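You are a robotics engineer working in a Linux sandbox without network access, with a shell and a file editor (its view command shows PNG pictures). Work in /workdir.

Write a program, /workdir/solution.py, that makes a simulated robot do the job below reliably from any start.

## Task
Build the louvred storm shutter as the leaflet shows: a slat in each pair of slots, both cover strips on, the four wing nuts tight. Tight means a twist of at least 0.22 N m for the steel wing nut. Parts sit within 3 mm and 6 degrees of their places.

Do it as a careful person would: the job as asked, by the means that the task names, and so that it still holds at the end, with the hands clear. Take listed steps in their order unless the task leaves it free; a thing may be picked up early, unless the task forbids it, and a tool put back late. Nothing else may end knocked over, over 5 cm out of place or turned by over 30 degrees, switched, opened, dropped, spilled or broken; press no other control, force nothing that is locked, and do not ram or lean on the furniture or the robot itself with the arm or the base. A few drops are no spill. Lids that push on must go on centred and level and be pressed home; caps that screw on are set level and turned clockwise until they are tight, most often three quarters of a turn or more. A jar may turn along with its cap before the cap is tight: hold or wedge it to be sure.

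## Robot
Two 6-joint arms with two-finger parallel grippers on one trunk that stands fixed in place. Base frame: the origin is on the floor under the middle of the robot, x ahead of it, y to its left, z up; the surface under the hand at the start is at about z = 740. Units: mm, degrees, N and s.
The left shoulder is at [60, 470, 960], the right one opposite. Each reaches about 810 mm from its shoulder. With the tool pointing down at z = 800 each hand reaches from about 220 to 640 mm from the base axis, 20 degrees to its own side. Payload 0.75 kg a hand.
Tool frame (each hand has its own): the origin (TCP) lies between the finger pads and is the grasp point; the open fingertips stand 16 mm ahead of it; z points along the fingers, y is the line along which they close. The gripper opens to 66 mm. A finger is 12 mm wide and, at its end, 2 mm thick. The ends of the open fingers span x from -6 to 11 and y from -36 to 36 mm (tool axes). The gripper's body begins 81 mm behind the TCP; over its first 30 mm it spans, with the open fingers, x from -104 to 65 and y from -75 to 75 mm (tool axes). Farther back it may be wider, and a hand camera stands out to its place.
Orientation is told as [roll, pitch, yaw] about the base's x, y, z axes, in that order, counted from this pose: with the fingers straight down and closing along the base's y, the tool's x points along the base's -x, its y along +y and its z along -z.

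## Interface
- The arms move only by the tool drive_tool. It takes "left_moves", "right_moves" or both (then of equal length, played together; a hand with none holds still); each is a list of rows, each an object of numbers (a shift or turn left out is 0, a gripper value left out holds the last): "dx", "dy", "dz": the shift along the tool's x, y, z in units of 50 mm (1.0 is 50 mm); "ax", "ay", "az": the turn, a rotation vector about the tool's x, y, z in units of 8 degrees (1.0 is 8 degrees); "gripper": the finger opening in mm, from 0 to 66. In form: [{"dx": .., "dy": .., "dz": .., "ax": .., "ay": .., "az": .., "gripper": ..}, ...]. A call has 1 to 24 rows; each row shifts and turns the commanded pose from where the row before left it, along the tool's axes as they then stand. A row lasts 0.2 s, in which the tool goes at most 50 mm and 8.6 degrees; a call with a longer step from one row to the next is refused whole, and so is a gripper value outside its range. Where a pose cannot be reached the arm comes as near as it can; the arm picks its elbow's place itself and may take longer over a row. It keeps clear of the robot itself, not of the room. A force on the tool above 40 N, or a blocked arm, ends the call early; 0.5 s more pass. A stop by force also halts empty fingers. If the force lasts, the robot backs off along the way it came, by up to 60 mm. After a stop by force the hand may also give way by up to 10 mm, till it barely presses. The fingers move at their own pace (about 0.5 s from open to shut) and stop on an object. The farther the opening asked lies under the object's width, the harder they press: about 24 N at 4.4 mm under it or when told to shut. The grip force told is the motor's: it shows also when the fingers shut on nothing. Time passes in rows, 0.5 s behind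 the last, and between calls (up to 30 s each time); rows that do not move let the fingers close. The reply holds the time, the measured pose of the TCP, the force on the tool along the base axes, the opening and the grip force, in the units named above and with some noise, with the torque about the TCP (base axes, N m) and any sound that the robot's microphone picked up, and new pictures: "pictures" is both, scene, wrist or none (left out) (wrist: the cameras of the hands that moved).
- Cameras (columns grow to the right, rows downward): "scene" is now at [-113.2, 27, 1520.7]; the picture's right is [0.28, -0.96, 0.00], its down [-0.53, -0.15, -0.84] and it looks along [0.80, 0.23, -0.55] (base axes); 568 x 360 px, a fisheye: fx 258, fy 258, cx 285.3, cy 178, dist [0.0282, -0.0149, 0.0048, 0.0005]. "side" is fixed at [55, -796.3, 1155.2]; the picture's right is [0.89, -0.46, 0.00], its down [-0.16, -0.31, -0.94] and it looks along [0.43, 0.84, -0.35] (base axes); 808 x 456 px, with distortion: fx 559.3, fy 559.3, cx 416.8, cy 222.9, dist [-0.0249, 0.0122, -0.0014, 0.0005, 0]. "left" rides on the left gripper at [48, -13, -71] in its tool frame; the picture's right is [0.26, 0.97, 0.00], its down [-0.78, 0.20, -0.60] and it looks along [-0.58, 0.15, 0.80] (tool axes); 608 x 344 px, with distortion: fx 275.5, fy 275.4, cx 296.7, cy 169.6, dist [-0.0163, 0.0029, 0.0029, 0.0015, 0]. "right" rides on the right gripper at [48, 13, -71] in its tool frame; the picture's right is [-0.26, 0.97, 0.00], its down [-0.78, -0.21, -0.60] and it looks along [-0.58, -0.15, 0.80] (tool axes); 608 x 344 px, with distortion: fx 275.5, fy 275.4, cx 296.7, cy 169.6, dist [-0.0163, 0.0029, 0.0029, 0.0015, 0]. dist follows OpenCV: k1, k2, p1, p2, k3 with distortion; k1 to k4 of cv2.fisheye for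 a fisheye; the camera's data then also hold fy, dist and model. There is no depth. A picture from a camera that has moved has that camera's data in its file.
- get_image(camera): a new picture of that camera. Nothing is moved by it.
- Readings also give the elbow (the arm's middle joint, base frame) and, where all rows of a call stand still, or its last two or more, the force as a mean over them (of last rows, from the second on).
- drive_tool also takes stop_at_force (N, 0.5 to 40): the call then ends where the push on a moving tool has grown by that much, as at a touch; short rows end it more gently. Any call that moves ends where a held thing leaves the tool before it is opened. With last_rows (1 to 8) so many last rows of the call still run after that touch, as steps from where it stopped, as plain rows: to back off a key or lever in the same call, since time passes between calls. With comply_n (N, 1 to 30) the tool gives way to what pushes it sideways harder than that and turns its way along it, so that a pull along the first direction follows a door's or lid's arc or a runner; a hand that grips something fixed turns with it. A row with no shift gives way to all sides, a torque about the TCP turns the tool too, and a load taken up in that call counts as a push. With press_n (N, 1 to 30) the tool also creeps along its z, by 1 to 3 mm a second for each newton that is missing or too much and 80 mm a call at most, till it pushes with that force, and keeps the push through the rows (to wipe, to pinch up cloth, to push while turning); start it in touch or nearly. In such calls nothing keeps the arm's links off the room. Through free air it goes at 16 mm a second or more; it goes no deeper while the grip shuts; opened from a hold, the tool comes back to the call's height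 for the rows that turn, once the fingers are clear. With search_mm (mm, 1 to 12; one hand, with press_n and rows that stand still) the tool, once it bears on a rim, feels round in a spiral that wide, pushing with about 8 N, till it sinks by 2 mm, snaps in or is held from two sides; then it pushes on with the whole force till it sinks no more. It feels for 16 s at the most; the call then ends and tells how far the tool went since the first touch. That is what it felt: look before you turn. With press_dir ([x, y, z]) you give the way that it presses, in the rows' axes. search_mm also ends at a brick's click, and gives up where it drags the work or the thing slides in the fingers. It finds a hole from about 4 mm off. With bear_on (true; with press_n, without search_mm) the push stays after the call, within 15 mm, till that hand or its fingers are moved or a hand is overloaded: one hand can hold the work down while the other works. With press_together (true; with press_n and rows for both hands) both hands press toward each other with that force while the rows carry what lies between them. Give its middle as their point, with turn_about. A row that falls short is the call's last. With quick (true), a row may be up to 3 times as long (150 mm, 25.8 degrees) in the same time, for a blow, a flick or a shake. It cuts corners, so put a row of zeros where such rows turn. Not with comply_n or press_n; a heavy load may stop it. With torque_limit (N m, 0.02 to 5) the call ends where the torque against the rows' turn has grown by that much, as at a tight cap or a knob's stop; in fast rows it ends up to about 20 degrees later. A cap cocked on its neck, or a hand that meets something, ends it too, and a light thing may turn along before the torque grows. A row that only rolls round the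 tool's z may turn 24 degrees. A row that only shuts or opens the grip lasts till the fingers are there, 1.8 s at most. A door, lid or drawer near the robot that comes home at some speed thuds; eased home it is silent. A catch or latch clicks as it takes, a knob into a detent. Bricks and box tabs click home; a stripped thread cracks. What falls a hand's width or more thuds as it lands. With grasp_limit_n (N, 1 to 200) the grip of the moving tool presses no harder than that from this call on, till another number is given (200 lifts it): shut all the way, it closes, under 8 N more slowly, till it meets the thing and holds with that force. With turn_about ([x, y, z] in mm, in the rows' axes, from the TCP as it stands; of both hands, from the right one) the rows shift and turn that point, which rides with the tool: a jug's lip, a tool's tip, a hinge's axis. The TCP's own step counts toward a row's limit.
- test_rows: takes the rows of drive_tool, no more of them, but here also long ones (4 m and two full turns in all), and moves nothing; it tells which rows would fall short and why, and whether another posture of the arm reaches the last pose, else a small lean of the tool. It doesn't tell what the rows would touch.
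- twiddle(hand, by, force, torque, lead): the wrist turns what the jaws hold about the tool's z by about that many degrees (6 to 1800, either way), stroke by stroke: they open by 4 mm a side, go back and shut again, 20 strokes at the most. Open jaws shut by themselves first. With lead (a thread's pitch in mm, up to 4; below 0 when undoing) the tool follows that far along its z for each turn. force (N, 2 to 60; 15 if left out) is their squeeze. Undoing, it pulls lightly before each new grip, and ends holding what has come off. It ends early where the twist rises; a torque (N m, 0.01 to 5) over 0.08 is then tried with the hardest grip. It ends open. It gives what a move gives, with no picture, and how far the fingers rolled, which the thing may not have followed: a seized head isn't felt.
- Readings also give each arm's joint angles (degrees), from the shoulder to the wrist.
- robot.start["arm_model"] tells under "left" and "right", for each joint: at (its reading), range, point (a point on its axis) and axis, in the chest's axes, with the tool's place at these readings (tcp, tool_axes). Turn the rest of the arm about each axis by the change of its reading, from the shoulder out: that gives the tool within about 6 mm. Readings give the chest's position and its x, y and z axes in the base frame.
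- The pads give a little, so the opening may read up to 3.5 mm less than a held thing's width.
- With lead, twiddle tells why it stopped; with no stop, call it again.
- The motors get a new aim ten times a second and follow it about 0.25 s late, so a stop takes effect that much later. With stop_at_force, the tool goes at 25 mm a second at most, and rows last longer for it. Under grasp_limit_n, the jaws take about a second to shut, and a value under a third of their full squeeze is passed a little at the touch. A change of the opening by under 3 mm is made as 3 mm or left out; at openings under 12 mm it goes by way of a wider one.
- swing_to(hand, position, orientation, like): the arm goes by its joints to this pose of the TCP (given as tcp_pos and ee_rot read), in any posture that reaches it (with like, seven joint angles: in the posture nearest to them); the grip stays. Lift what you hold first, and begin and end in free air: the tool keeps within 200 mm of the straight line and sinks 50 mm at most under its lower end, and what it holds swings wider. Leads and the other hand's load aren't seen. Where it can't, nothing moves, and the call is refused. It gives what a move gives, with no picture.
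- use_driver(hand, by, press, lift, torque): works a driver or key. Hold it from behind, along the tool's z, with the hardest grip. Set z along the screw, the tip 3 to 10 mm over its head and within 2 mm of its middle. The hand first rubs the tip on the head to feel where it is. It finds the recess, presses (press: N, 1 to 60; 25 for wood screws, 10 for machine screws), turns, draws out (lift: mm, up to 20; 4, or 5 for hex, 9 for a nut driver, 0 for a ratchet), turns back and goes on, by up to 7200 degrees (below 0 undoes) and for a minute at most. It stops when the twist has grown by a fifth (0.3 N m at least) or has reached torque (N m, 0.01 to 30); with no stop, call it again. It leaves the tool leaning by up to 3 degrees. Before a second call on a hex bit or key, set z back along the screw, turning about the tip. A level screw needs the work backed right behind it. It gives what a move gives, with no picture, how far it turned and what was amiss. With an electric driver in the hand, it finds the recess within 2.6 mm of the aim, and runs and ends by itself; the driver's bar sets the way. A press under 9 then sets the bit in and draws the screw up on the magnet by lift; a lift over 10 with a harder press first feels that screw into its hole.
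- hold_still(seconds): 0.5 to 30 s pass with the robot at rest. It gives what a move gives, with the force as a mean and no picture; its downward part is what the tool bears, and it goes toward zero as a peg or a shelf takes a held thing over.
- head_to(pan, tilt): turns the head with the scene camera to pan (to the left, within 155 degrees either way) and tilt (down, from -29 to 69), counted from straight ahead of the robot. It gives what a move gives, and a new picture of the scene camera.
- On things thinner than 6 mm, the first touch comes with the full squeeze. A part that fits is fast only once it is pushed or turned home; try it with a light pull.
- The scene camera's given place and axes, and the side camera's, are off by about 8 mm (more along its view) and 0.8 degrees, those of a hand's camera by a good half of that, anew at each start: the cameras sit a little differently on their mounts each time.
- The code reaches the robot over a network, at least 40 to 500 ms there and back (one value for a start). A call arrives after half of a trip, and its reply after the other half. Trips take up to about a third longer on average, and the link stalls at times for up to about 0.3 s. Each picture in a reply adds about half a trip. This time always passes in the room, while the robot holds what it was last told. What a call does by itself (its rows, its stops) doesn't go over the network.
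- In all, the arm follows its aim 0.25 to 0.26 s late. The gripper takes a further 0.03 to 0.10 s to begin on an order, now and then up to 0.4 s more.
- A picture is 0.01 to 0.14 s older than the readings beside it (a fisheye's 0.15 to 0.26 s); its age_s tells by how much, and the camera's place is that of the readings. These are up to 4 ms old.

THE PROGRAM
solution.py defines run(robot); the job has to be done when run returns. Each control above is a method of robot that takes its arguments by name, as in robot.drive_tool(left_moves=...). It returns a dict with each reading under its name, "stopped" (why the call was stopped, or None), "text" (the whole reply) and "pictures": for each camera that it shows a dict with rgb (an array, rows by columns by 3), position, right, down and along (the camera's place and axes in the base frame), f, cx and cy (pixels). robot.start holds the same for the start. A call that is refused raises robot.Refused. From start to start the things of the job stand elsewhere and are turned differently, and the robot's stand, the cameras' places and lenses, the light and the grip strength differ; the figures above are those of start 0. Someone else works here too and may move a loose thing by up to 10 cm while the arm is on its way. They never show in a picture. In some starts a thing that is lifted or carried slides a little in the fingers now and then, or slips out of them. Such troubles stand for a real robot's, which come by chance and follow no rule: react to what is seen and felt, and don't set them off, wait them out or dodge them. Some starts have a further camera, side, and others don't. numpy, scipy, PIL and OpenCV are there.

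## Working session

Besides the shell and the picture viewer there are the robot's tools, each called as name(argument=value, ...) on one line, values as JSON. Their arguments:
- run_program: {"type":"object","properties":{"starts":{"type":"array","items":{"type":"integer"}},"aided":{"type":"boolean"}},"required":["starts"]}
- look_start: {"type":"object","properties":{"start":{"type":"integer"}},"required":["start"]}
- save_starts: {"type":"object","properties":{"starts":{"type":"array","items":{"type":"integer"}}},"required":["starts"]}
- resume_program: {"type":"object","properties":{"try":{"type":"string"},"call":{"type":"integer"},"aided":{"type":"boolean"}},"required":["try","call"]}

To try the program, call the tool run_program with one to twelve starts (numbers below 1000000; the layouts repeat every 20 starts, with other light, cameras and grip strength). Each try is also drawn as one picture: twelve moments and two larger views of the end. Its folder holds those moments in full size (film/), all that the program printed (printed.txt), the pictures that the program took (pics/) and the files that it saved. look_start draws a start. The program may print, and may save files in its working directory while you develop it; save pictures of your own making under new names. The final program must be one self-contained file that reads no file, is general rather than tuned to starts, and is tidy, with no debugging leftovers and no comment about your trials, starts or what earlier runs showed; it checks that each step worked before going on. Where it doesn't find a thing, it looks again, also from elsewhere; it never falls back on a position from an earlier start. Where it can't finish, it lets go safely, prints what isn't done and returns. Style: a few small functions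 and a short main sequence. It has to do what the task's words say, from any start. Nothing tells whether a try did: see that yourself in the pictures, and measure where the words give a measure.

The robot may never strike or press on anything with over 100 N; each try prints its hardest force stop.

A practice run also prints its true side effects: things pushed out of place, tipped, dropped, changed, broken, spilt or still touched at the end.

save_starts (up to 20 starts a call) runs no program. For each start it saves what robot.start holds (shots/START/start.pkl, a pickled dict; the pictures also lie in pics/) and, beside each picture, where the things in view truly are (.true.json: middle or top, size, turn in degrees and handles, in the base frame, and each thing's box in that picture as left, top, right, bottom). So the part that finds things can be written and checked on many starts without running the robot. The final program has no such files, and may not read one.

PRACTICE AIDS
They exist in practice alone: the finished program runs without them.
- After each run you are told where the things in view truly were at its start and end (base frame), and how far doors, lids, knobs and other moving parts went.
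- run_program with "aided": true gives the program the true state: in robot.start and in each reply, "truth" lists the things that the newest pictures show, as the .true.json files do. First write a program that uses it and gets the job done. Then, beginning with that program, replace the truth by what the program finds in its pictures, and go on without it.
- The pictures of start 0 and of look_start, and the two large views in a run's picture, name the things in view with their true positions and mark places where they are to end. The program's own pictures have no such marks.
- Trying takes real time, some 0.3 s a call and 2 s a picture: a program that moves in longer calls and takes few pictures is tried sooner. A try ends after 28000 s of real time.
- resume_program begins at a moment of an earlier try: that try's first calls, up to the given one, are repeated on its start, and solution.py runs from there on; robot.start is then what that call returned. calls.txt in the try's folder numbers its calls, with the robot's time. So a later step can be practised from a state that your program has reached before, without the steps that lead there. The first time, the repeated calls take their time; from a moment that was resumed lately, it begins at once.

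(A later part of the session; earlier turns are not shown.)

```bash
cd /workdir && cat src/b_parts* src/c_vision*
```

```text
# ---------------------------------------------------------------- the parts
# The world's origin lies on the table under the middle of the shutter frame: x ahead, y to the left, z up.

TABLE = 740
FRAME_TOP = 43.3
FRAME_BARS = [((90, -184, 0), (126, 184, FRAME_TOP)), ((-126, -184, 0), (-90, 184, FRAME_TOP)),
              ((-126, 158, 0), (126, 184, FRAME_TOP)), ((-126, -184, 0), (126, -158, FRAME_TOP))]
NUT_HALF = np.array([((3.5, -5, 0), (7, 5, 12)), ((-5, 3.5, 0), (5, 7, 12)), ((7, -2, 8), (19, 2, 13)), ((14, -2, 13), (18, 2, 19))])
NUT_BOXES = [*NUT_HALF, *np.sort(NUT_HALF * (-1, -1, 1), axis=1)]
SLOTS = [126 - 36 * i for i in range(8)]
RACK_BOX = ((-100, -30, -32), (100, 30, -10))
STRIP_TOP, STUD_TOP = 55.3, 63.5
STRIPS = (108, -108)
STUDS = [(x, y) for x in STRIPS for y in (120, -120)]
LEAFLET_BOXES = [((0.46 * z - 8, -216, z), (210, 216, z + 35)) for z in range(0, 280, 35)]
BEHIND_THE_FRAME = (shift(185) @ turn(25 * Y), [((0, -280, 0), (200, 280, 320))])
TEAL, WHITE, YELLOW, STEEL = (-1, 0.6, 0.4), (0.3, 0.3, 0.4), (0.5, 0.5, -1), (-0.5, 0, 1)


def frame_edges():
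    top, edges = FRAME_TOP, []
    for s in (1, -1):
        edges += [((126 * s, -184, top), (126 * s, 184, top), Z, s * X), ((-126, 184 * s, top), (126, 184 * s, top), Z, s * Y),
                  ((126 * s, -140, 0), (126 * s, 140, 0), -Z, s * X), ((-80, 184 * s, 0), (80, 184 * s, 0), -Z, s * Y),
                  ((-90, 158.1 * s, top), (90, 158.1 * s, top), Z, -s * Y), ((-90, 158.1 * s, 0), (90, 158.1 * s, 0), -Z, -s * Y),
                  ((90 * s, -158, 0), (90 * s, 158, 0), -Z, -s * X)]
        tooth = 158
        for y in SLOTS:
            left, right = y - 12.7, y - 25.6
            edges += [((90 * s, tooth, top), (90 * s, left, top), Z, -s * X),
                      ((100.2 * s, left, top), (100.2 * s, right, top), Z, -s * X),
                      ((90 * s, left, top), (100.2 * s, left, top), Z, -Y)]
            tooth = right
    return edges


def box_edges(low, high):
    edges = []
    for axis in range(3):
        i, j = (axis + 1) % 3, (axis + 2) % 3
        for side_i, side_j in ((1, 1), (1, -1), (-1, 1), (-1, -1)):
            first, second = side_i * np.eye(3)[i], side_j * np.eye(3)[j]
            start = np.where(first + second > 0, high, low)
            edges.append((start, np.where(np.eye(3)[axis], high, start), first, second))
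    return edges


def ring_edges(middle, radius, angles=range(0, 360, 30)):
    """The rim of a level disc or, with a radius below zero, of a hole."""
    rays = [turn(angle * Z)[:3, :2].T for angle in angles]
    return [(middle + radius * out - along, middle + radius * out + along, Z, out) for out, along in rays]


def strip_edges():
    return box_edges((-184, -18, 0), (184, 18, 12)) + ring_edges(12 * Z + 120 * X, -4.6) + ring_edges(12 * Z - 120 * X, -4.6)


def nut_edges():
    flanks = [a + b for a in (0, 180) for b in range(30, 151, 20)]
    edges = ring_edges(12 * Z, -4.15) + ring_edges(12 * Z, 7.2, flanks)
    edges += [(a, b, -up, out) for a, b, up, out in ring_edges(0 * Z, 8.6, flanks)]
    for angle in flanks:
        out, before, after = (turn((angle + by) * Z)[:3, 0] for by in (0, -15, 15))
        edges += [(8.6 * out + Z, 7.3 * out + 11 * Z, before + 0.13 * Z, after + 0.13 * Z)]
    for s in (1, -1):
        wing = np.array([(7.3, 0, 12.7), (11, 0, 17.5), (16.5, 0, 20), (19.3, 0, 17.5), (19, 0, 13.5), (11, 0, 4.3)]) * (s, 1, 1)
        edges += [(a + 1.75 * out, b + 1.75 * out, np.cross(b - a, s * Y), out) for a, b in zip(wing, wing[1:]) for out in (Y, -Y)]
        edges += [(wing[3] - 2 * Y, wing[3] + 2 * Y, Z + s * X, s * X)]
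    return edges


# ---------------------------------------------------------------- pictures

# A fitted pose; how many edge points bear it out, their share along the part's worse axis and in all; how firmly they fix it.
Fit = namedtuple("Fit", "pose hits share overall information")
Match = namedtuple("Match", "points indices pixels normals weights")


class View:
    """A picture, with the pose of its camera in the world."""

    def __init__(self, picture, pose):
        self.lens, self.pose = picture, pose
        self.rgb = cv2.GaussianBlur(picture["rgb"].astype(np.float32), (0, 0), 0.7)
        self.height, self.width = self.rgb.shape[:2]
        soft = cv2.GaussianBlur(self.rgb, (0, 0), 1.2)
        most, least = soft.max(2), soft.min(2)
        black = ((most < 85) & (most - least < 0.3 * most + 2)).astype(np.uint8)
        block = np.ones((5, 5))
        self.covered = cv2.dilate(cv2.morphologyEx(black, cv2.MORPH_OPEN, block), block)

    def moved(self, by):
        view = copy.copy(self)
        view.pose = by @ self.pose
        return view

    def project(self, points):
        """Pixels of world points; what lies far out of view lands outside the picture."""
        p, lens, k = apply(inv(self.pose), points), self.lens, self.lens["dist"]
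        x, y = (p[..., i] / np.maximum(p[..., 2], 1e-3) for i in (0, 1))
        r2 = x * x + y * y + 1e-12
        if lens["model"] == "fisheye":
            t = np.arctan(np.sqrt(r2))
            gain = t * (1 + k[0] * t**2 + k[1] * t**4 + k[2] * t**6 + k[3] * t**8) / np.sqrt(r2)
            u, v = x * gain, y * gain
        else:
            near = r2 < 4
            r2 = np.minimum(r2, 4)
            gain = 1 + k[0] * r2 + k[1] * r2**2 + k[4] * r2**3
            u = x * gain + near * (2 * k[2] * x * y + k[3] * (r2 + 2 * x * x))
            v = y * gain + near * (2 * k[3] * x * y + k[2] * (r2 + 2 * y * y))
        return np.stack([u * lens["f"] + lens["cx"], v * lens["fy"] + lens["cy"]], -1).clip(-5e3, 5e3)

    def inside(self, pixels, margin=3):
        return np.all((pixels > margin) & (pixels < np.array([self.width, self.height]) - 1 - margin), -1)

    def shows(self, point):
        pixel = self.project(point)
        return self.inside(pixel) and not self.covered[int(pixel[1]), int(pixel[0])]

    def outline(self, things, scale=1.0):
        """The shape of things, each a pose and its boxes, in the picture shrunk by scale."""
        mask = np.zeros((round(self.height * scale), round(self.width * scale)), np.uint8)
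        for pose, boxes in things:
            for low, high in boxes:
                points = apply(pose, grid(low, high, 10))
                local = apply(inv(self.pose), points)
                points = points[(local[:, 2] > 3) & (abs(local[:, :2]).max(1) < 2 * local[:, 2])]
                if len(points) > 2:
                    corners = np.round(((self.project(points) + 0.5) * scale - 0.5) * 16).astype(np.int32)
                    cv2.fillConvexPoly(mask, cv2.convexHull(corners), 1, cv2.LINE_8, 4)
        return mask

    def against_table(self):
        """How much bluer and how much brighter than the brown table each pixel is, as logarithms."""
        red, green, blue = np.moveaxis(np.log(self.rgb + 5), 2, 0)
        brown = (self.covered == 0) & (blue < red - 0.2) & (green < red - 0.15)
        return [image - (np.median(image[brown]) if brown.any() else 0) for image in (blue - red, green)]


def sample(image, pixels):
    u, v = pixels[..., 0].astype(np.float32), pixels[..., 1].astype(np.float32)
    return cv2.remap(image, u, v, cv2.INTER_LINEAR, borderMode=cv2.BORDER_REPLICATE)


def told_pose(picture):
    """The camera's pose in the base frame, as the picture tells it."""
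    u, _, vt = np.linalg.svd(np.c_[picture["right"], picture["down"], picture["along"]])
    pose = shift(*picture["position"])
    pose[:3, :3] = u @ vt
    return pose


def hidden(eye, points, boxes):
    """Which points a box (low corner, high corner) hides from the eye."""
    ray = points - eye + 1e-9
    low, high = np.moveaxis(np.array(boxes, float), 1, 0)[:, :, None]
    a, b = (low + 0.8 - eye) / ray, (high - 0.8 - eye) / ray
    enter, leave = np.minimum(a, b).max(2), np.maximum(a, b).min(2)
    return ((enter < leave) & (enter < 1) & (enter > 0)).any(0)


class Model:
    """A part as points on its edges, each with the edge's direction and the normals of its two faces.
    The radius rounds the edges; on a part with shine, an edge of the wrong colour still counts that much."""

    def __init__(self, edges, boxes, colour, step=4, radius=0, shine=0):
        rows = []
        for a, b, *normals in np.array(edges, float):
            length = norm(b - a)
            count = max(1, round(length / step))
            trim = min(2.0, 0.3 * length) / length
            parts = np.linspace(trim, 1 - trim, count) if count > 1 else [0.5]
            rows += [[a + (b - a) * t, (b - a) / length, *unit(np.array(normals))] for t in parts]
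        self.points, self.along, self.first, self.second = np.moveaxis(np.array(rows), 1, 0)
        self.crosswise = abs(self.along[:, 0]) < 0.7
        self.boxes, self.colour, self.radius, self.shine = boxes, np.array(colour, np.float32), radius, shine

    def visible(self, view, pose, screens=()):
        """Which edge points are in view, where they show on the part, and the direction that leads into their brighter face."""
        eye = apply(inv(pose), view.pose[:3, 3])
        sight = unit(eye - self.points)
        facing = np.array([(sight * n).sum(1) for n in (self.first, self.second)])
        outwards = unit(abs(facing[1:].T) * self.first + abs(facing[:1].T) * self.second)
        points = self.points + self.radius * (outwards - self.first - self.second)
        world = apply(pose, points)
        seen = (facing.max(0) > 0.1) & view.inside(view.project(world))
        for screen_pose, boxes in [(pose, self.boxes), *screens]:
            seen[seen] = ~hidden(apply(inv(screen_pose), view.pose[:3, 3]), apply(inv(screen_pose), world[seen]), boxes)
        light = np.where(facing > 0.03, [self.first @ pose[2, :3], self.second @ pose[2, :3]], -9)
        seen &= abs(light[0] - light[1]) > 0.3
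        first_wins = (light[0] > light[1])[:, None]
        own, other = np.where(first_wins, self.first, self.second), np.where(first_wins, self.second, self.first)
        return seen, points, own * (own * other).sum(1, keepdims=True) - other

    def insight(self, eye):
        """How much each edge point moves across the line of sight as the part shifts and turns, mm for mm."""
        sight = eye - self.points
        across = np.cross(sight, self.along) / np.square(sight).sum(1, keepdims=True)
        levers = np.sqrt(np.square(self.points).mean(0).sum() - np.square(self.points).mean(0))
        return np.c_[across, np.cross(self.points, across) / levers]

    def match(self, view, pose, reach, screens=()):
        """The edge points in view, each with its index and the pixel, normal and weight of an edge within reach pixels."""
        seen, points, inward = self.visible(view, pose, screens)
        points = points[seen]
        if not len(points):
            return Match(points, np.zeros(0, int), points[:, :2], points[:, :2], np.zeros(0))
        pixels = view.project(apply(pose, points))
        along = unit(view.project(apply(pose, points + 0.3 * self.along[seen])) - pixels)
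        normal = along[:, ::-1] * [-1, 1]
        normal *= np.sign(((view.project(apply(pose, points + 0.3 * inward[seen])) - pixels) * normal).sum(1))[:, None]
        steps = np.arange(-reach - 1, reach + 1.01, 0.5)
        line = pixels[:, None] + steps[:, None] * normal[:, None]
        profile = sum(sample(view.rgb, line + k * along[:, None]) for k in (-1, 0, 1)) / 3
        slope, steps = profile[:, 2:] - profile[:, :-2], steps[1:-1]
        strength = np.clip(6 * slope @ self.colour, self.shine * norm(slope, axis=2), norm(slope, axis=2))
        covered = sample(view.covered, line)[:, 1:-1] > 0
        peak = (strength >= np.roll(strength, 1, 1)) & (strength > np.roll(strength, -1, 1)) & (strength > 3) & ~covered
        peak[:, [0, -1]] = False
        score = np.sqrt(strength) * peak * np.exp(-0.5 * (steps / reach) ** 2)
        row, best = np.arange(len(points)), score.argmax(1).clip(1, len(steps) - 2)
        a, b, c = (strength[row, best + k] for k in (-1, 0, 1))
        offset = steps[best] + 0.5 * np.clip(0.5 * (a - c) / np.minimum(a - 2 * b + c, -1e-6), -0.5, 0.5)
        weight, free = np.minimum(b / 12, 1) * (score[row, best] > 0), ~covered[:, len(steps) // 2]
        return Match(points[free], np.flatnonzero(seen)[free], (pixels + offset[:, None] * normal)[free], normal[free], weight[free])

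    def fit(self, views, pose, spread, reaches=(12, 8, 5, 3, 2.5), screens=(), about=np.eye(4), nudge=np.zeros(6)):
        """The pose that lays the edges on the pictures; spread is how far each freedom of the frame about may be off."""
        prior, moved = 1 / np.square(np.asarray(spread, float) + 1e-4), twist(nudge)
        start, back = pose @ about, inv(about)
        for reach in reaches:
            matches = [self.match(view, start @ moved @ back, reach, screens) for view in views]
            index, weight = np.concatenate([m.indices for m in matches]), np.concatenate([m.weights for m in matches])

            def misfit(by):
                return np.concatenate([((view.project(apply(start @ by @ back, m.points)) - m.pixels) * m.normals).sum(1)
                                       for view, m in zip(views, matches)])

            error = misfit(moved)
            slopes = np.stack([(misfit(moved @ twist(0.01 * e)) - error) / 0.01 for e in np.eye(6)], 1)
            for _ in range(3):
                weighted = slopes.T * weight / (1 + (4 * error / reach) ** 2) ** 2
                information = weighted @ slopes
                pull = weighted @ error + prior * untwist(moved)
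                moved = moved @ twist(-np.linalg.solve(information + np.diag(prior), pull))
                error = misfit(moved)
        pixels_per_mm = max(view.lens["f"] / norm(view.pose[:3, 3] - pose[:3, 3]) for view in views)
        hit, crosswise = (abs(error) < 0.8 + 0.5 * pixels_per_mm) & (weight > 0), self.crosswise[index]
        share = min(hit[crosswise == way].sum() / max((crosswise == way).sum(), 10) for way in set(self.crosswise))
        return Fit(start @ moved @ back, hit.sum(), share, hit.sum() / max(len(hit), 20), information)

    def search(self, views, pose, spread, tries=12, **options):
        """The best of fits that begin here and there within the spread."""
        nudges = np.random.default_rng(0).normal(size=(tries, 6)) * spread
        best = self.fit(views, pose, spread, **options)
        for nudge in nudges:
            if best.share > 0.88:
                break
            best = max(best, self.fit(views, pose, spread, nudge=nudge, **options), key=lambda fit: fit.hits * (fit.share + 0.2))
        return best


def mosaic(views, images, low, high, z, step):
    """Images of the views laid on the level plane z, rows along x and columns along y; near views count most."""
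    x, y = np.meshgrid(np.arange(low[0], high[0], step), np.arange(low[1], high[1], step), indexing="ij")
    places, total, weights = np.stack([x, y, np.full(x.shape, z)], -1), 0, 1e-6
    for view, image in zip(views, images):
        pixels = view.project(places)
        weight = view.inside(pixels, 0) * (sample(view.covered, pixels) == 0) * (300 / norm(places - view.pose[:3, 3], axis=2)) ** 4
        total, weights = total + weight * sample(np.float32(image), pixels), weights + weight
    return np.float32(total / weights)


def best_places(image, template, angles):
    """The peaks (score, row and column, angle) at which the template covers the image, the best first."""
    size, best, turned = int(np.hypot(*template.shape)) | 1, np.full(image.shape, -1e9), np.zeros(image.shape)
    for angle in angles:
        matrix = cv2.getRotationMatrix2D(((template.shape[1] - 1) / 2, (template.shape[0] - 1) / 2), float(angle), 1)
        matrix[:, 2] += (size - np.array(template.shape[::-1])) / 2
        cover = cv2.filter2D(image, -1, cv2.warpAffine(template, matrix, (size, size)), borderType=cv2.BORDER_CONSTANT)
        turned[cover > best] = angle
        best = np.maximum(best, cover)
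    peaks = np.argwhere(best >= cv2.dilate(best, np.ones((13, 13))))
    found = [(best[tuple(p)] / template.clip(0).sum(), p, turned[tuple(p)]) for p in peaks]
    return sorted(found, key=lambda peak: -peak[0])
```

```bash
cd /workdir && cat src/f_bench*
```

```text
# ---------------------------------------------------------------- the kinds of part, and the ways to hold them


class Grip:
    """The tool's pose on a part, the side of the part from which it comes, and the width that the fingers meet.
    Where the shutting fingers turn the part, hold is the pose that results."""

    def __init__(self, pose, width, spare, cost, hold=None):
        self.pose, self.width, self.opening, self.cost = pose, width, width + spare, cost
        self.hold = pose if hold is None else hold
        self.side = Y if abs(pose[2, 1]) > 0.7 else Z


class Kind(Model):
    """A kind of part. Its rests are the poses in which it may lie, the usual one first;
    its twins are the turns that leave it the same."""

    def __init__(self, name, edges, boxes, colour, grips, rests, twins, **looks):
        super().__init__(edges, boxes, colour, **looks)
        self.name, self.rests, self.twins = name, rests, [np.eye(4), *twins]
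        self.cloud, self.length = cloud(boxes), np.ptp(self.points[:, 0])
        self.tumble = (6, 8, 8, 15, 2 + 1200 / self.length, 2 + 1200 / self.length)
        self.core = self.points.clip(self.points.min(0) + 3.4, self.points.max(0) - 3.4)
        roomy = [grip for grip in grips if gap(apply(grip.pose, BODY_POINTS), [(np.eye(4), boxes)]) > 6]
        self.grips = sorted(roomy, key=lambda grip: grip.cost)

    def apart(self, pose, other):
        return norm(apply(pose, self.cloud) - apply(other, self.cloud), axis=1).max()


def leaning_grips(place, offsets, leans, width, spare, cost=0):
    """Grips whose fingertips end at the level of place, moved along its x and leaning about its y."""
    return [Grip(place @ shift(offset, 0, 5 * abs(np.sin(np.radians(lean)))) @ turn(flip * Z) @ turn(lean * Y) @ FINGERTIP,
                 width, spare, cost + abs(offset) / 25 + abs(lean) / 12 + (lean < 0))
            for offset in offsets for lean in leans for flip in (0, 180)]


def wing_grips():
    """Grips on the faces of one wing. Those that are skewed or lean over the barrel serve to fetch a nut from an awkward place."""
    grips = []
    for wing, lean, flip in itertools.product((0, 180), range(-35, 50, 7), (0, 180)):
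        inner_corner = shift(-2.5, 0, 9) if lean < 0 else shift(-3 - lean / 21, 0, 3 + lean / 6.3)
        place, tool = turn(wing * Z) @ shift(15), inner_corner @ turn(lean * Y) @ shift(5) @ turn(flip * Z) @ FINGERTIP
        for skew in both_ways(16, 32):
            cost = abs(lean) / 12 + 12 * (lean < 0) + (skew and 10 + abs(skew) / 10)
            grips.append(Grip(place @ turn(skew * Z) @ tool, 3.5, 10 + abs(skew) / 7, cost, place @ tool))
    return grips


def both_ways(*values):
    return [0, *values, *(-value for value in values)]


def raised_by(heights, *poses):
    return [shift(z=height) @ pose for height in heights for pose in poses]


# The grips FROM_THE_SIDE serve to take up a part that has fallen ON_ITS_SIDE.
ON_ITS_SIDE, FROM_THE_SIDE = turn(90 * X), turn(-90 * X)
TOPPLED = shift(z=7.5) @ turn(100 * X) @ shift(z=-10)
HALF_TURNS = [turn(180 * axis) for axis in (X, Y, Z)]
SLAT_BOX, STRIP_BOX = ((-98.8, -3.5, -24), (98.8, 3.5, 24)), ((-184, -18, 0), (184, 18, 12))
SLAT = Kind("slat", box_edges(*SLAT_BOX), [SLAT_BOX], WHITE,
            leaning_grips(shift(z=7), both_ways(20, 40, 60, 75), both_ways(10, 20, 30, 38), 7, 10)
            + leaning_grips(shift(y=-2.5) @ FROM_THE_SIDE, both_ways(30, 60, 80), both_ways(12, 24, 36), 48, 12, 20),
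            [*raised_by((32, 46), shift()), *raised_by((3.5, 25.5, 46.5, 59.5), ON_ITS_SIDE)], HALF_TURNS, step=3, radius=1.6)
STRIP = Kind("cover strip", strip_edges(), [STRIP_BOX], YELLOW,
             leaning_grips(shift(z=2.5), both_ways(25, 50, 75), both_ways(12, 24, 33, 41), 36, 12)
             + leaning_grips(shift(0, 2, 6) @ FROM_THE_SIDE, both_ways(30, 60), both_ways(18, 36), 12, 12, 20),
             [*raised_by((0, 12, FRAME_TOP, 60), shift()), shift(0, 6, 18) @ ON_ITS_SIDE],
             [shift(z=6) @ half @ shift(z=-6) for half in HALF_TURNS])
NUT = Kind("wing nut", nut_edges(), NUT_BOXES, STEEL,
           wing_grips() + leaning_grips(turn(90 * Z) @ shift(z=7), [0], both_ways(14, 28, 42), 38, 12, 14)
           + leaning_grips(shift(0, -1.5, 6) @ FROM_THE_SIDE, [0], both_ways(13, 26, 39, 50), 12, 16, 20),
           raised_by((0, FRAME_TOP, STRIP_TOP), shift(), TOPPLED, turn(180 * Z) @ TOPPLED),
           HALF_TURNS[2:], step=2, shine=0.6)
COUNTS = {SLAT: 8, STRIP: 2, NUT: 4}
COVER_BOXES = [((x - 18, -184, FRAME_TOP), (x + 18, 184, STRIP_TOP)) for x in STRIPS]
COVERS = Model(sum([box_edges(*box) for box in COVER_BOXES] + [ring_edges(np.r_[stud, STUD_TOP], 4) for stud in STUDS], []),
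               COVER_BOXES + FRAME_BARS, YELLOW, shine=0.5)


class Part:
    def __init__(self, kind, pose):
        self.kind, self.pose = kind, pose

    @property
    def up(self):
        """The side of a loose part that is uppermost."""
        return Z if self.pose[2, 2] > self.pose[2, 1] else Y

    @property
    def astray(self):
        """Whether a loose part lies otherwise than it usually does."""
        return not np.allclose(self.pose[2], self.kind.rests[0][2], atol=0.1)

    @property
    def level(self):
        """The world's axes at the part's origin, seen from the part."""
        return inv(self.pose) @ shift(*self.pose[:3, 3])


# ---------------------------------------------------------------- the bench


def stencil(kind, rest, step):
    """A part seen from above, with a border that counts against it."""
    corners = [apply(rest, grid(*box, 400))[:, :2] for box in kind.boxes]
    cells = grid(*np.outer((-1, 1), (np.abs(corners).max((0, 1)) // step + 5) * step), step)
    shape = np.any([((cells >= box.min(0)) & (cells <= box.max(0))).all(1) for box in corners], 0)
    shape = shape.reshape(len(set(cells[:, 0])), -1).astype(np.float32)
    border = cv2.dilate(shape, np.ones((9, 9))) - cv2.dilate(shape, np.ones((3, 3)))
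    return shape - border * shape.sum() / border.sum() * (2.5 if kind is NUT else 1)


def colour_of(kind, view, slats):
    """How much each pixel looks like this kind of part. Built-in slats, and the fringes of the teal frame, are grey but no nuts."""
    blue, bright = view.against_table()
    grey = (blue > 0.22) & (blue < 1.1)
    looks = np.float32({SLAT: grey * np.exp(bright).clip(0, 2.2) / 2, STRIP: blue < -0.45, NUT: grey & (bright > -0.4)}[kind])
    if kind is NUT:
        looks *= cv2.dilate(view.outline(slats), np.ones((5, 5))) == 0
        fringes = cv2.dilate(is_teal(view.rgb), np.ones((9, 9)))
        looks = np.where(fringes, cv2.morphologyEx(looks, cv2.MORPH_OPEN, np.ones((3, 3))), looks)
    return looks * (view.covered == 0)


class Bench:
    """The arms, the frame, the loose parts and those that are built in."""

    def __init__(self, robot):
        self.arms = self.left, self.right = Arm(robot, "left"), Arm(robot, "right")
        self.left.other, self.right.other = self.right, self.left
        self.frame, self.loose, self.built, self.rack, self.whim = np.eye(4), [], [], [], 0

    def things(self, but=None):
        """All that is known to lie on the table."""
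        loose = [(part.pose, part.kind.boxes) for part in self.loose if part is not but]
        built = [(self.frame @ part.pose, part.kind.boxes) for part in self.built if part is not but]
        return loose + built + [(self.frame, FRAME_BARS)]

    def suits(self, arm, pose, opening, but=None, room=6):
        """Whether the arm reaches this pose and the hand has room there; the fingertips need less of it, the robot's stand more."""
        if arm.slack(pose) < 1.5 or any(norm(untwist(inv(pose) @ barred)) < 15 for barred in arm.barred):
            return False
        studs = [((x - 9, y - 9, 0), (x + 9, y + 9, STUD_TOP)) for x, y in STUDS]
        things = self.things(but) + [arm.leaflet]
        points = finger_points(round(opening))
        body, fingers, roots = apply(pose, BODY_POINTS), apply(pose, points), apply(pose, points[points[:, 2] < -12])
        return (body[:, 2].min() > 10 and fingers[:, 2].min() > 0.5 and gap(fingers, things) > 1
                and gap(body, things + [(self.frame, studs)]) > 8 and gap(roots, things) > room
                and gap(np.r_[body, fingers], [(arm.base, STAND)]) > 4 + 3.5 * room)

    def screens(self, arm, but=None):
        """What may hide a thing from this hand's camera."""
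        return self.things(but) + arm.other.shape()

    def viewpoint(self, arm, part, before, slant, spacing):
        """The pose of the tool, if any is found, from which its camera adds most to what the views before tell of a part's pose."""
        lens, kind, screens, found = arm.lens, part.kind, self.screens(arm, part), []

        def insight(view, seen):
            rows = kind.insight(apply(inv(part.pose), view.pose[:3, 3]))[seen]
            return rows.T @ rows

        def worth(seen):
            return 1 / np.trace(inv(known + insight(lens, seen)))

        known = sum((insight(view, kind.visible(view, part.pose, screens)[0]) for view in before), 1e-6 * np.eye(6))
        for _ in range(20000):
            way, tilt, far = RANDOM.uniform((-180, 0, 130), (180, slant, 260 + kind.length))
            roll, nod, pan = RANDOM.uniform((-180, -22, -15), (180, 8, 15))
            facing = shift(*part.pose[:3, 3]) @ turn(way * Z) @ turn(tilt * Y) @ shift(z=far) @ DOWN
            lens.pose = facing @ turn(roll * Z) @ turn((nod, pan, 0))
            tool = lens.pose @ inv(arm.mount)
            if arm.slack(tool) > 4 and all(norm((lens.pose - view.pose)[:3, 3]) > spacing for view in before):
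                seen = kind.visible(lens, part.pose)[0] & lens.inside(lens.project(apply(part.pose, kind.points)), 40)
                found.append((worth(seen), 1 - abs(arm.joints_for(tool) - arm.q).max() / 600, seen, tool))
            if len(found) > 400:
                break
        things = self.things() + [(part.pose, kind.boxes), arm.leaflet, (arm.base, STAND)]
        things += arm.other.shape() if arm.other.load else []
        best, choice = 0, None
        for most, ease, seen, tool in sorted(found, key=lambda item: -item[0]):
            points, lens.pose = np.r_[arm.points(tool), arm.forearm_points(arm.joints_for(tool))], tool @ arm.mount
            if most * ease > best and points[:, 2].min() > (40 if arm.other.load else 65) and gap(points, things) > 45:
                value = ease * worth(seen & kind.visible(lens, part.pose, screens + [(tool, finger_boxes(54))])[0])
                if value > best:
                    best, choice = value, tool
        return choice

    def view(self, arm, part, before=(), slant=70):
        arm.open()
        for spacing in (90, 90, 70, 50, 30):
            if (pose := self.viewpoint(arm, part, before, slant, spacing)) is not None:
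                arm.travel(pose)
                return arm.look()
        raise Failed(f"the {arm.name} hand finds no place to look from")

    def follow_frame(self, arm, views):
        """Finds where the frame now lies, since it has some play between its corner blocks."""
        covered = sum(part.kind is STRIP for part in self.built) == 2
        parts = [Part(part.kind, self.frame @ part.pose) for part in self.built if not (covered and part.kind is STRIP)]
        parts += self.loose + [arm.other.load] * bool(arm.other.load)
        screens = [(part.pose, np.add(part.kind.boxes, [[-3], [3]]) if part.kind is STRIP else part.kind.boxes) for part in parts]
        model, reaches = (COVERS, (8, 5, 3, 2)) if covered else (FRAME, (4, 2.5, 2))
        level = shift(*self.frame[:2, 3]) @ turn(heading(self.frame[:2, 0]) * Z)
        fit = model.fit(views, level, (1, 1, 0.3, 0.05, 0.05, 0.3), reaches, screens + arm.other.shape())
        note("frame", covered, untwist(fit.pose), fit.hits, fit.share, fit.overall)
        if fit.overall > 0.6 if covered else fit.share > 0.4:
            self.frame = fit.pose

    def nearer_arm(self, pose):
        return min(self.arms, key=lambda arm: norm(arm.base[:2, 3] - pose[:2, 3]))

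    def sweep(self):
        """Pictures of the whole table."""
        views = []
        for arm in self.arms:
            for out, pitch, headings in ((290, 25, range(-62, 39, 25)), (470, 12, range(24, -73, -24))):
                for angle in headings:
                    yaw = angle * arm.side + self.whim * RANDOM.uniform(-1, 1)
                    arm.travel(shift(*arm.base[:2, 3], 250) @ turn(yaw * Z) @ shift(out) @ turn(pitch * Y) @ DOWN)
                    arm.open()
                    views.append(arm.look())
        return views

    def could_lie(self, part, firmly=1.0):
        """Whether a part would lie low or on something, with this share of its core outside all known things."""
        core, things = apply(part.pose, part.kind.core), self.things()
        inner, middle = (share * core + (1 - share) * core.mean(0) for share in (firmly, 0.8))
        borne = core[:, 2].min() < 30 or gap(core, things) < 12
        return borne and inner[:, 2].min() > -3 and gap(inner, things) > 0 and gap(middle, [self.left.leaflet]) > 10

    def guesses(self, views, kind, rests):
        """Parts that the pictures may show in these rests, each with its sureness; the surest comes first."""
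        low, high, step = np.array([max(self.left.base[0, 3] + 100, -290), -650]), (400, 630), 2
        slats = [(self.frame @ part.pose, SLAT.boxes) for part in self.built if part.kind is SLAT]
        colours, found = [colour_of(kind, view, slats) for view in views], []
        for rest in rests:
            image = mosaic(views, colours, low, high, np.percentile(apply(rest, kind.points)[:, 2], 70), step)
            peaks = best_places(image, stencil(kind, rest, step), range(-90, 90, 15 if kind is NUT else 2))
            peaks = [(score, Part(kind, shift(*(low + step * cell)) @ turn(yaw * Z) @ rest))
                     for score, cell, yaw in peaks[:150] if score > 0.15]
            for score, part in [peak for peak in peaks if self.could_lie(peak[1], 0.35)][:20 if rest is kind.rests[0] else 6]:
                place = part.pose[:3, 3]
                near = sorted(views, key=lambda view: (not view.shows(place), norm(view.pose[:3, 3] - place)))[:4]
                if part.astray:
                    fit = kind.search(near, part.pose, kind.tumble, 6, reaches=(10, 6, 4, 2.5, 2), screens=self.things())
                else:
                    fit = kind.fit(near, part.pose, (9, 9, 0, 0, 0, 8), (5, 3, 2.5, 2), self.things())
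                signs, part = np.array([score / 0.4, fit.share / 0.55, fit.hits / 120]), Part(kind, fit.pose)
                found.append((signs.clip(0, 1).prod() * (1 + score * fit.share) * (1 if self.could_lie(part) else 0.5), part))
        return sorted(found, key=lambda guess: -guess[0])

    def missing(self, kind):
        return COUNTS[kind] - sum(part.kind is kind for part in self.loose + self.built)

    def inspect(self, rivals):
        """Takes a close look at a place, and adds the part that shows there; each of the rivals is a guess at how it lies."""
        kind, arm, views, found = rivals[0].kind, self.nearer_arm(rivals[0].pose), [], []
        for _ in range(2):
            views.append(self.view(arm, rivals[0], views))
        usual = shift(*rivals[0].pose[:2, 3]) @ turn(heading(rivals[0].pose[:2, 0]) * Z) @ kind.rests[0]
        for pose, spread in [(usual, (4, 4, 0, 0, 0, 1000 / kind.length)), *((part.pose, kind.tumble) for part in rivals)]:
            fit = kind.search(views, pose, spread, 16, screens=self.things())
            part = Part(kind, max((fit.pose @ twin for twin in kind.twins), key=lambda pose: pose[2, 1] + pose[2, 2]))
            note("  rival", kind.name, part.pose[:3, 3], heading(part.pose[:2, 0]), "up", part.pose[2, :3], fit.hits, fit.share, fit.overall, part.astray, self.could_lie(part))
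            if fit.share > 0.55 and fit.hits > 80 and self.could_lie(part):
                found.append((fit.hits * (fit.share + 1) * (1.2 if pose is usual else 1), part))
        if found:
            self.loose.append(max(found, key=lambda item: item[0])[1])
        note("inspect", kind.name, rivals[0].pose[:3, 3], bool(found), self.loose[-1].pose[:3, 3] if found else None)
        sketch(views[0], [(kind, self.loose[-1].pose if found else rivals[0].pose)])
        sketch(views[1], [(kind, part.pose) for part in self.loose[-1:] * bool(found) + rivals])

    def survey(self):
        """Finds the loose parts: first those that plainly lie as usual, then, from near by, those that are in doubt or have fallen."""
        views, self.loose = self.sweep(), []
        for kind in filter(self.missing, COUNTS):
            for sureness, part in self.guesses(views, kind, kind.rests[:1]):
                if sureness > 1.2 and self.missing(kind) and self.could_lie(part):
                    self.loose.append(part)
        self.rack = self.rack or [(part.pose, [RACK_BOX]) for part in self.loose if part.kind is SLAT]
        for kind in filter(self.missing, COUNTS):
            doubtful = [part for _, part in self.guesses(views, kind, kind.rests)]
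            for _ in range(8):
                if self.missing(kind) and (doubtful := [part for part in doubtful if self.could_lie(part, 0.35)]):
                    rivals = [part for part in doubtful if norm((part.pose - doubtful[0].pose)[:2, 3]) < 16]
                    doubtful = [part for part in doubtful if part not in rivals]
                    with contextlib.suppress(Failed):
                        self.inspect(rivals[:5])
```

```bash
cd /workdir && cat src/g_handling*
```

```text
# ---------------------------------------------------------------- taking parts and passing them on
# A path is a list of poses that a part passes through, with a cost; a way is an arm and a grip for a path.

Path = namedtuple("Path", "poses cost part", defaults=(0, None))
Way = namedtuple("Way", "cost arm grip path")
RELAYS = {STRIP: [(shift(x, 0, FRAME_TOP) @ turn(yaw * Z), 0) for x in (-55, -20, 15) for yaw in (90, -90)],
          NUT: [(shift(x, y, z) @ turn(yaw * Z), cost) for x, z, cost in ((-175, 0, 0), (-160, 0, 1), (-108, STRIP_TOP, 8))
                for y in (-40, 0, 40) for yaw in range(0, 360, 20)]}


def approach(part, height=60):
    return Path([part.pose @ shift(*part.up * back) for back in (height, 15, 0)], 0, part)


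def ways(bench, paths, options, margin=3, limit=np.inf, room=6):
    """The easier ways in which these options, each an arm and a grip, can follow a path; the easiest comes first.
    After a failed try the costs get a whim of chance, so that the next try differs."""
    found = []
    for path in paths:
        for arm, grip in options:
            if grip.side is (path.part.up if path.part else Z) and arm.slack(path.poses[-1] @ grip.pose) > margin:
                postures = np.array([arm.joints_for(pose @ grip.pose) for pose in path.poses])
                slack = min((postures - LOWEST).min(), (HIGHEST - postures).min())
                if slack > margin and np.ptp(postures, axis=0).max() < 90:
                    found.append(Way(path.cost + grip.cost + 12 / slack + RANDOM.uniform(0, bench.whim), arm, grip, path))
    for way in sorted(found, key=lambda way: way.cost):
        cost, arm, grip, path = way
        if cost < limit and all(bench.suits(arm, pose @ grip.pose, grip.opening, path.part, room) for pose in path.poses):
            limit = min(limit, cost + 4)
            yield way


def all_options(arms, kind):
    return [(arm, grip) for arm in arms for grip in kind.grips]


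def options_of(found):
    return list({(way.arm, way.grip): None for way in found})


def present_hold(arm):
    """The grip that the arm has; a nut is built in only if it is held firmly by a wing."""
    loose = arm.load.kind is NUT and (arm.opening > 8 or min(NUT.apart(arm.held, inv(grip.hold)) for grip in NUT.grips) > 7)
    return Grip(inv(arm.held), arm.opening, 10, 100 * loose)


def close_on(arm, part, grip):
    """Goes in on a part, shuts the fingers and checks that they hold it."""
    clear, above, near, goal = (part.pose @ shift(*grip.side * back) @ grip.pose for back in (45, 26, 1, 0))
    tips = [(3.5, y, 16) for y in (-grip.width / 2, grip.width / 2)]
    arm.grip(grip.opening)
    arm.line(above)
    arm.settle(above, 1.5, tips, part.pose[:3, :3] @ grip.side)
    arm.line(near, step=4)
    note("down", untwist(inv(goal) @ arm.pose), arm.force)
    if arm.miss(goal, tips) < 8:
        arm.settle(goal, 0.9, tips, tries=6)
        off = untwist(inv(goal) @ arm.pose)
        arm.grip(0)
        note("grip", part.kind.name, arm.name, off, arm.opening, arm.grip_force, arm.force)
        if max(1, grip.width - 4.5) <= arm.opening < grip.width + 2.5:
            arm.load, arm.held = part, inv(grip.hold @ twist(off * (1, 0, 1, 0, 1, 0)))
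            return
        arm.grip(max(grip.opening, arm.opening + 6))
    arm.line(clear)
    raise Failed(f"the fingers miss the {part.kind.name}")


def steady(arm, pose, tolerance):
    """Takes the held part straight to a pose, and settles it there."""
    ends = arm.load.kind.cloud[[arm.load.kind.cloud[:, 0].argmin(), arm.load.kind.cloud[:, 0].argmax()]]
    arm.line(pose @ inv(arm.held))
    return arm.settle(pose @ inv(arm.held), tolerance, apply(arm.held, ends), pose[:3, 2])


def let_go(arm, back=45):
    """Opens the fingers a little and draws them off the part, the way they came."""
    away = arm.load.pose @ shift(*present_hold(arm).side * back) @ inv(arm.held)
    arm.load = None
    arm.grip(arm.opening + 10)
    arm.line(away)


def pick(bench, way):
    """Has a last look at a loose part, and lifts it if it lies much as was thought."""
    arm, grip, part = way.arm, way.grip, way.path.part
    arm.open()
    arm.travel(way.path.poses[0] @ grip.pose)
    view = arm.look()
    fit = part.kind.search([view], part.pose, (2, 2, 0, 0, 0, 2000 / part.kind.length), 20,
                           reaches=(7, 4, 3, 2.5), screens=bench.things(part), about=part.level)
    sketch(view, [(part.kind, fit.pose)])
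    note("last look", part.kind.name, untwist(inv(part.pose) @ fit.pose), fit.hits, fit.share, fit.overall, "grip", untwist(grip.pose @ inv(FINGERTIP)), way.cost)
    if fit.overall < 0.45:
        raise Failed(f"the {part.kind.name} is no longer where it was")
    moved, part.pose = part.kind.apart(part.pose, fit.pose), fit.pose
    if moved > 6:
        return
    close_on(arm, part, grip)
    bench.loose.remove(part)
    under_the_stand = arm.base[0, 3] + STAND[0][1][0] + 25 - apply(part.pose, part.kind.cloud)[:, 0].min()
    arm.line(shift(z=24) @ arm.pose, step=6)
    if under_the_stand > 0:
        arm.line(shift(under_the_stand) @ arm.pose)


def check_hold(bench, arm):
    """Finds, in views of the other hand's camera, how the part lies in the fingers. If it has slid, one more view must agree."""
    part, kind, before, shots = arm.load, arm.load.kind, arm.held, []
    for _ in range(7):
        shots.append((bench.view(arm.other, part, [view for view, _ in shots[-2:]]), arm.pose))
        sketch(shots[-1][0], [(kind, part.pose)])
        views = [view.moved(arm.pose @ inv(then)) for view, then in shots[-3:]]
        if len(views) > 1:
            pads = dict(screens=bench.screens(arm.other), about=inv(before) @ shift(3.5, 0, 8))
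            near = kind.fit(views, part.pose, (2.5, 1.5, 2.5, 1.5, 1.2, 1.2), (8, 5, 3, 2.5, 2), **pads)
            slide = (5, 1.2, 7, 2, 3 + 700 / kind.length, 1.2)
            far = kind.search(views, arm.pose @ before, slide, 80, reaches=(12, 7, 4, 2.5, 2), **pads)
            fit = near if near.share > 0.55 and near.hits > 0.9 * far.hits else far
            note("hold", kind.name, arm.name, fit is near, untwist(before @ inv(arm.pose @ before) @ fit.pose @ inv(before)), fit.hits, fit.share, fit.overall, "other", near.hits, near.share, far.hits, far.share)
            if fit.share > 0.55:
                part.pose, arm.held = fit.pose, inv(arm.pose) @ fit.pose
                if fit is near:
                    arm.other.park()
                    return [view for view, _ in shots[-3:]]
    raise Failed(f"the {kind.name} is not to be seen in the hand")


def takings(giver, wanted):
    """The grips in which the other hand has room to take the giver's part, those for wanted ways first;
    each comes with a cost, a twin of the part, and the posture that the taker is to go on to."""
    taker, kind = giver.other, giver.load.kind
    hand = [(inv(giver.held), HAND_BODY + finger_boxes(giver.opening) + finger_boxes(giver.opening + 10))]
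    plans = [(way.cost, way.grip, taker.joints_for(way.path.poses[0] @ way.grip.pose)) for way in wanted if way.arm is taker]
    plans += [(grip.cost + 20, grip, taker.rest_posture) for grip in kind.grips if grip.side is Z and grip.hold is grip.pose]
    for (cost, grip, then), twin in itertools.product(plans, kind.twins[:3]):
        tools, fingers = [twin @ shift(z=back) @ grip.pose for back in (0, 25, 55)], finger_points(round(grip.opening))
        if all(gap(apply(tool, BODY_POINTS), hand) > 25 and gap(apply(tool, fingers), hand) > 4 for tool in tools):
            yield cost, twin, grip, then


def meeting(giver, wanted):
    """A pose for the giver's part at which the other hand can take it, the twin of the part that it takes, and its grip."""
    taker, plans, found = giver.other, list(itertools.islice(takings(giver, wanted), 80)), []
    middle, retreat = (giver.base[:3, 3] + taker.base[:3, 3]) / 2, shift(*present_hold(giver).side * 65)
    for trial in range(24000 * bool(plans)):
        place, (roll, pitch, yaw) = RANDOM.uniform((220, -90, -50), (360, 90, 60)), RANDOM.uniform((-60, -70, -90), (60, 70, 90))
        lean = turn(yaw * Z) @ turn(pitch * Y) @ turn((roll - 60 * giver.side) * X)
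        tool = shift(*(middle + place)) @ lean @ turn(trial * 180 * Z) @ DOWN
        pose, (cost, twin, grip, then) = tool @ giver.held, plans[RANDOM.integers(min(len(plans), 8 + trial // 300))]
        theirs = [pose @ twin @ shift(z=back) @ grip.pose for back in (0, 55)]
        mine = [tool, pose @ retreat @ inv(giver.held)]
        if giver.slack(tool) > 6 and (slack := min(*map(giver.slack, mine), *map(taker.slack, theirs))) > 6:
            points = np.r_[giver.points(tool), taker.points(theirs[0])]
            if (points[:, 2].min() > CRUISE + 5 and gap(points, [giver.leaflet, (giver.base, STAND), (taker.base, STAND)]) > 35
                    and gap(taker.points(theirs[0]), [(giver.forearm(giver.joints_for(tool)), [FOREARM_BOX])]) > 25):
                travel = abs(giver.joints_for(tool) - giver.q).max() + abs(taker.joints_for(theirs[0]) - then).max()
                found.append((cost + 30 / slack + travel / 40, pose, twin, grip))
        if len(found) > 40:
            break
    return min(found, key=lambda item: item[0])[1:] if found else None


def hand_over(bench, giver, wanted):
    """Passes a part to the other hand, in a grip for one of the wanted ways if that hand has any."""
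    taker, part, plan = giver.other, giver.load, meeting(giver, wanted)
    if plan is None:
        lay_aside(bench, giver)
        raise Failed("the hands find no place to meet")
    pose, twin, grip = plan
    note("meet", giver.joints_for(pose @ inv(giver.held)).round(), taker.joints_for(pose @ twin @ grip.pose).round(), untwist(grip.pose @ inv(FINGERTIP)).round())
    giver.travel(pose @ inv(giver.held))
    giver.settle(pose @ inv(giver.held), 4)
    check_hold(bench, giver)
    taker.travel(part.pose @ twin @ shift(z=55) @ grip.pose)
    close_on(taker, Part(part.kind, part.pose @ twin), grip)
    let_go(giver, 65)


def relays(bench, kind, wanted):
    """The paths to free places from which a part can be taken in a grip for one of the wanted ways."""
    others, options, found = [(part.pose, part.kind.boxes) for part in bench.loose], options_of(wanted), []
    for pose, cost in RELAYS.get(kind, []):
        path = approach(Part(kind, pose), 40)
        if gap(apply(pose, kind.cloud), others) > 10 and (way := next(ways(bench, [path], options), None)):
            found.append(Path(path.poses, cost + way.cost))
    return found


def lay_aside(bench, arm):
    """Lowers what a hand holds onto a free spot of the table, and lets it go."""
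    things = bench.things() + bench.rack + [(bench.frame, [((-126, -184, 0), (126, 184, STUD_TOP))]), arm.leaflet, (arm.base, STAND)]
    for spot in sorted(grid((-210, -540), (150, 540), 30), key=lambda spot: norm(spot - arm.pose[:2, 3])):
        low = shift(*(spot - arm.load.pose[:2, 3]), -arm.points(arm.pose)[:, 2].min()) @ arm.pose
        if arm.slack(low) > 2 and gap(arm.points(low), things) > 30:
            arm.travel(shift(z=20) @ low)
            arm.line(low, step=4)
            return let_go(arm)


def put_down(bench, arm, paths):
    """Lays the held part at the end of one of the paths."""
    part, way = arm.load, next(ways(bench, paths, [(arm, present_hold(arm))], 1.5), None)
    if way is None:
        lay_aside(bench, arm)
        raise Failed(f"there is no place to lay the {part.kind.name} for another grip")
    above, _, place = way.path.poses
    arm.travel(arm.pose_at(arm.raised(above @ inv(arm.held))))
    check_hold(bench, arm)
    arm.line(above @ inv(arm.held))
    steady(arm, place @ shift(z=6), 1.5)
    arm.line(place @ shift(z=-1) @ inv(arm.held), step=3)
    note("laid", untwist(inv(place) @ part.pose), arm.force)
    let_go(arm)
    part.pose[2] = place[2]
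    bench.loose.append(part)


def pickings(bench, kind, wanted):
    """Ways to take a loose part: in a grip for a wanted way, else in one that leads to a relay, else in any.
    Parts that lie astray come first, and so do nuts beside the frame, since those on the studs would stand in the way later."""
    parts = [part for part in bench.loose if part.kind is kind]
    urgent = [part for part in parts if part.astray or kind is NUT and gap(part.pose[None, :3, 3], [(bench.frame, FRAME_BARS)]) < 65]
    for sources in ([approach(part) for part in group] for group in (urgent, parts) if group):
        yield from ways(bench, sources, options_of(wanted))
        paths = relays(bench, kind, wanted)
        yield from ways(bench, sources, options_of(way for arm in bench.arms for way in ways(bench, paths, all_options([arm], kind))))
        for room in (6, 1):
            yield from ways(bench, sources, all_options(bench.arms, kind), room=room)
    raise Failed(f"no {kind.name} is within reach")


def bring(bench, kind, paths):
    """Gets a part into a hand that can take it along one of the paths; returns that way."""
    tidied = copy.copy(bench)
    tidied.loose = [part for part in bench.loose if not part.astray]
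    good = list(ways(tidied, paths, all_options(bench.arms, kind)))
    if not good:
        raise Failed(f"no hand reaches the place of the {kind.name}")
    for _ in range(9):
        arm = next((arm for arm in bench.arms if arm.load), None)
        if arm is None:
            pick(bench, next(pickings(bench, kind, good)))
        elif way := next(ways(bench, paths, [(arm, present_hold(arm))], 1.5, good[0].cost + 6), None):
            return way
        elif kind is SLAT or present_hold(arm).side is Y:
            hand_over(bench, arm, good)
        else:
            put_down(bench, arm, relays(bench, kind, good))
    raise Failed(f"no grip on the {kind.name} suits its place")


def line_up(bench, kind, paths):
    """Brings a part to the start of one of the paths, with its lie in the fingers measured; returns the arm and the path's poses."""
    for _ in range(3):
        way = bring(bench, kind, paths)
        arm = way.arm
        arm.travel(way.path.poses[0] @ inv(arm.held))
        arm.settle(way.path.poses[0] @ inv(arm.held), 4)
        bench.follow_frame(arm.other, check_hold(bench, arm))
        if any(ways(bench, [way.path], [(arm, present_hold(arm))], 1, 100)):
            return arm, [bench.frame @ pose for pose in way.path.poses]
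    raise Failed(f"the {kind.name} keeps sliding in the fingers")
```

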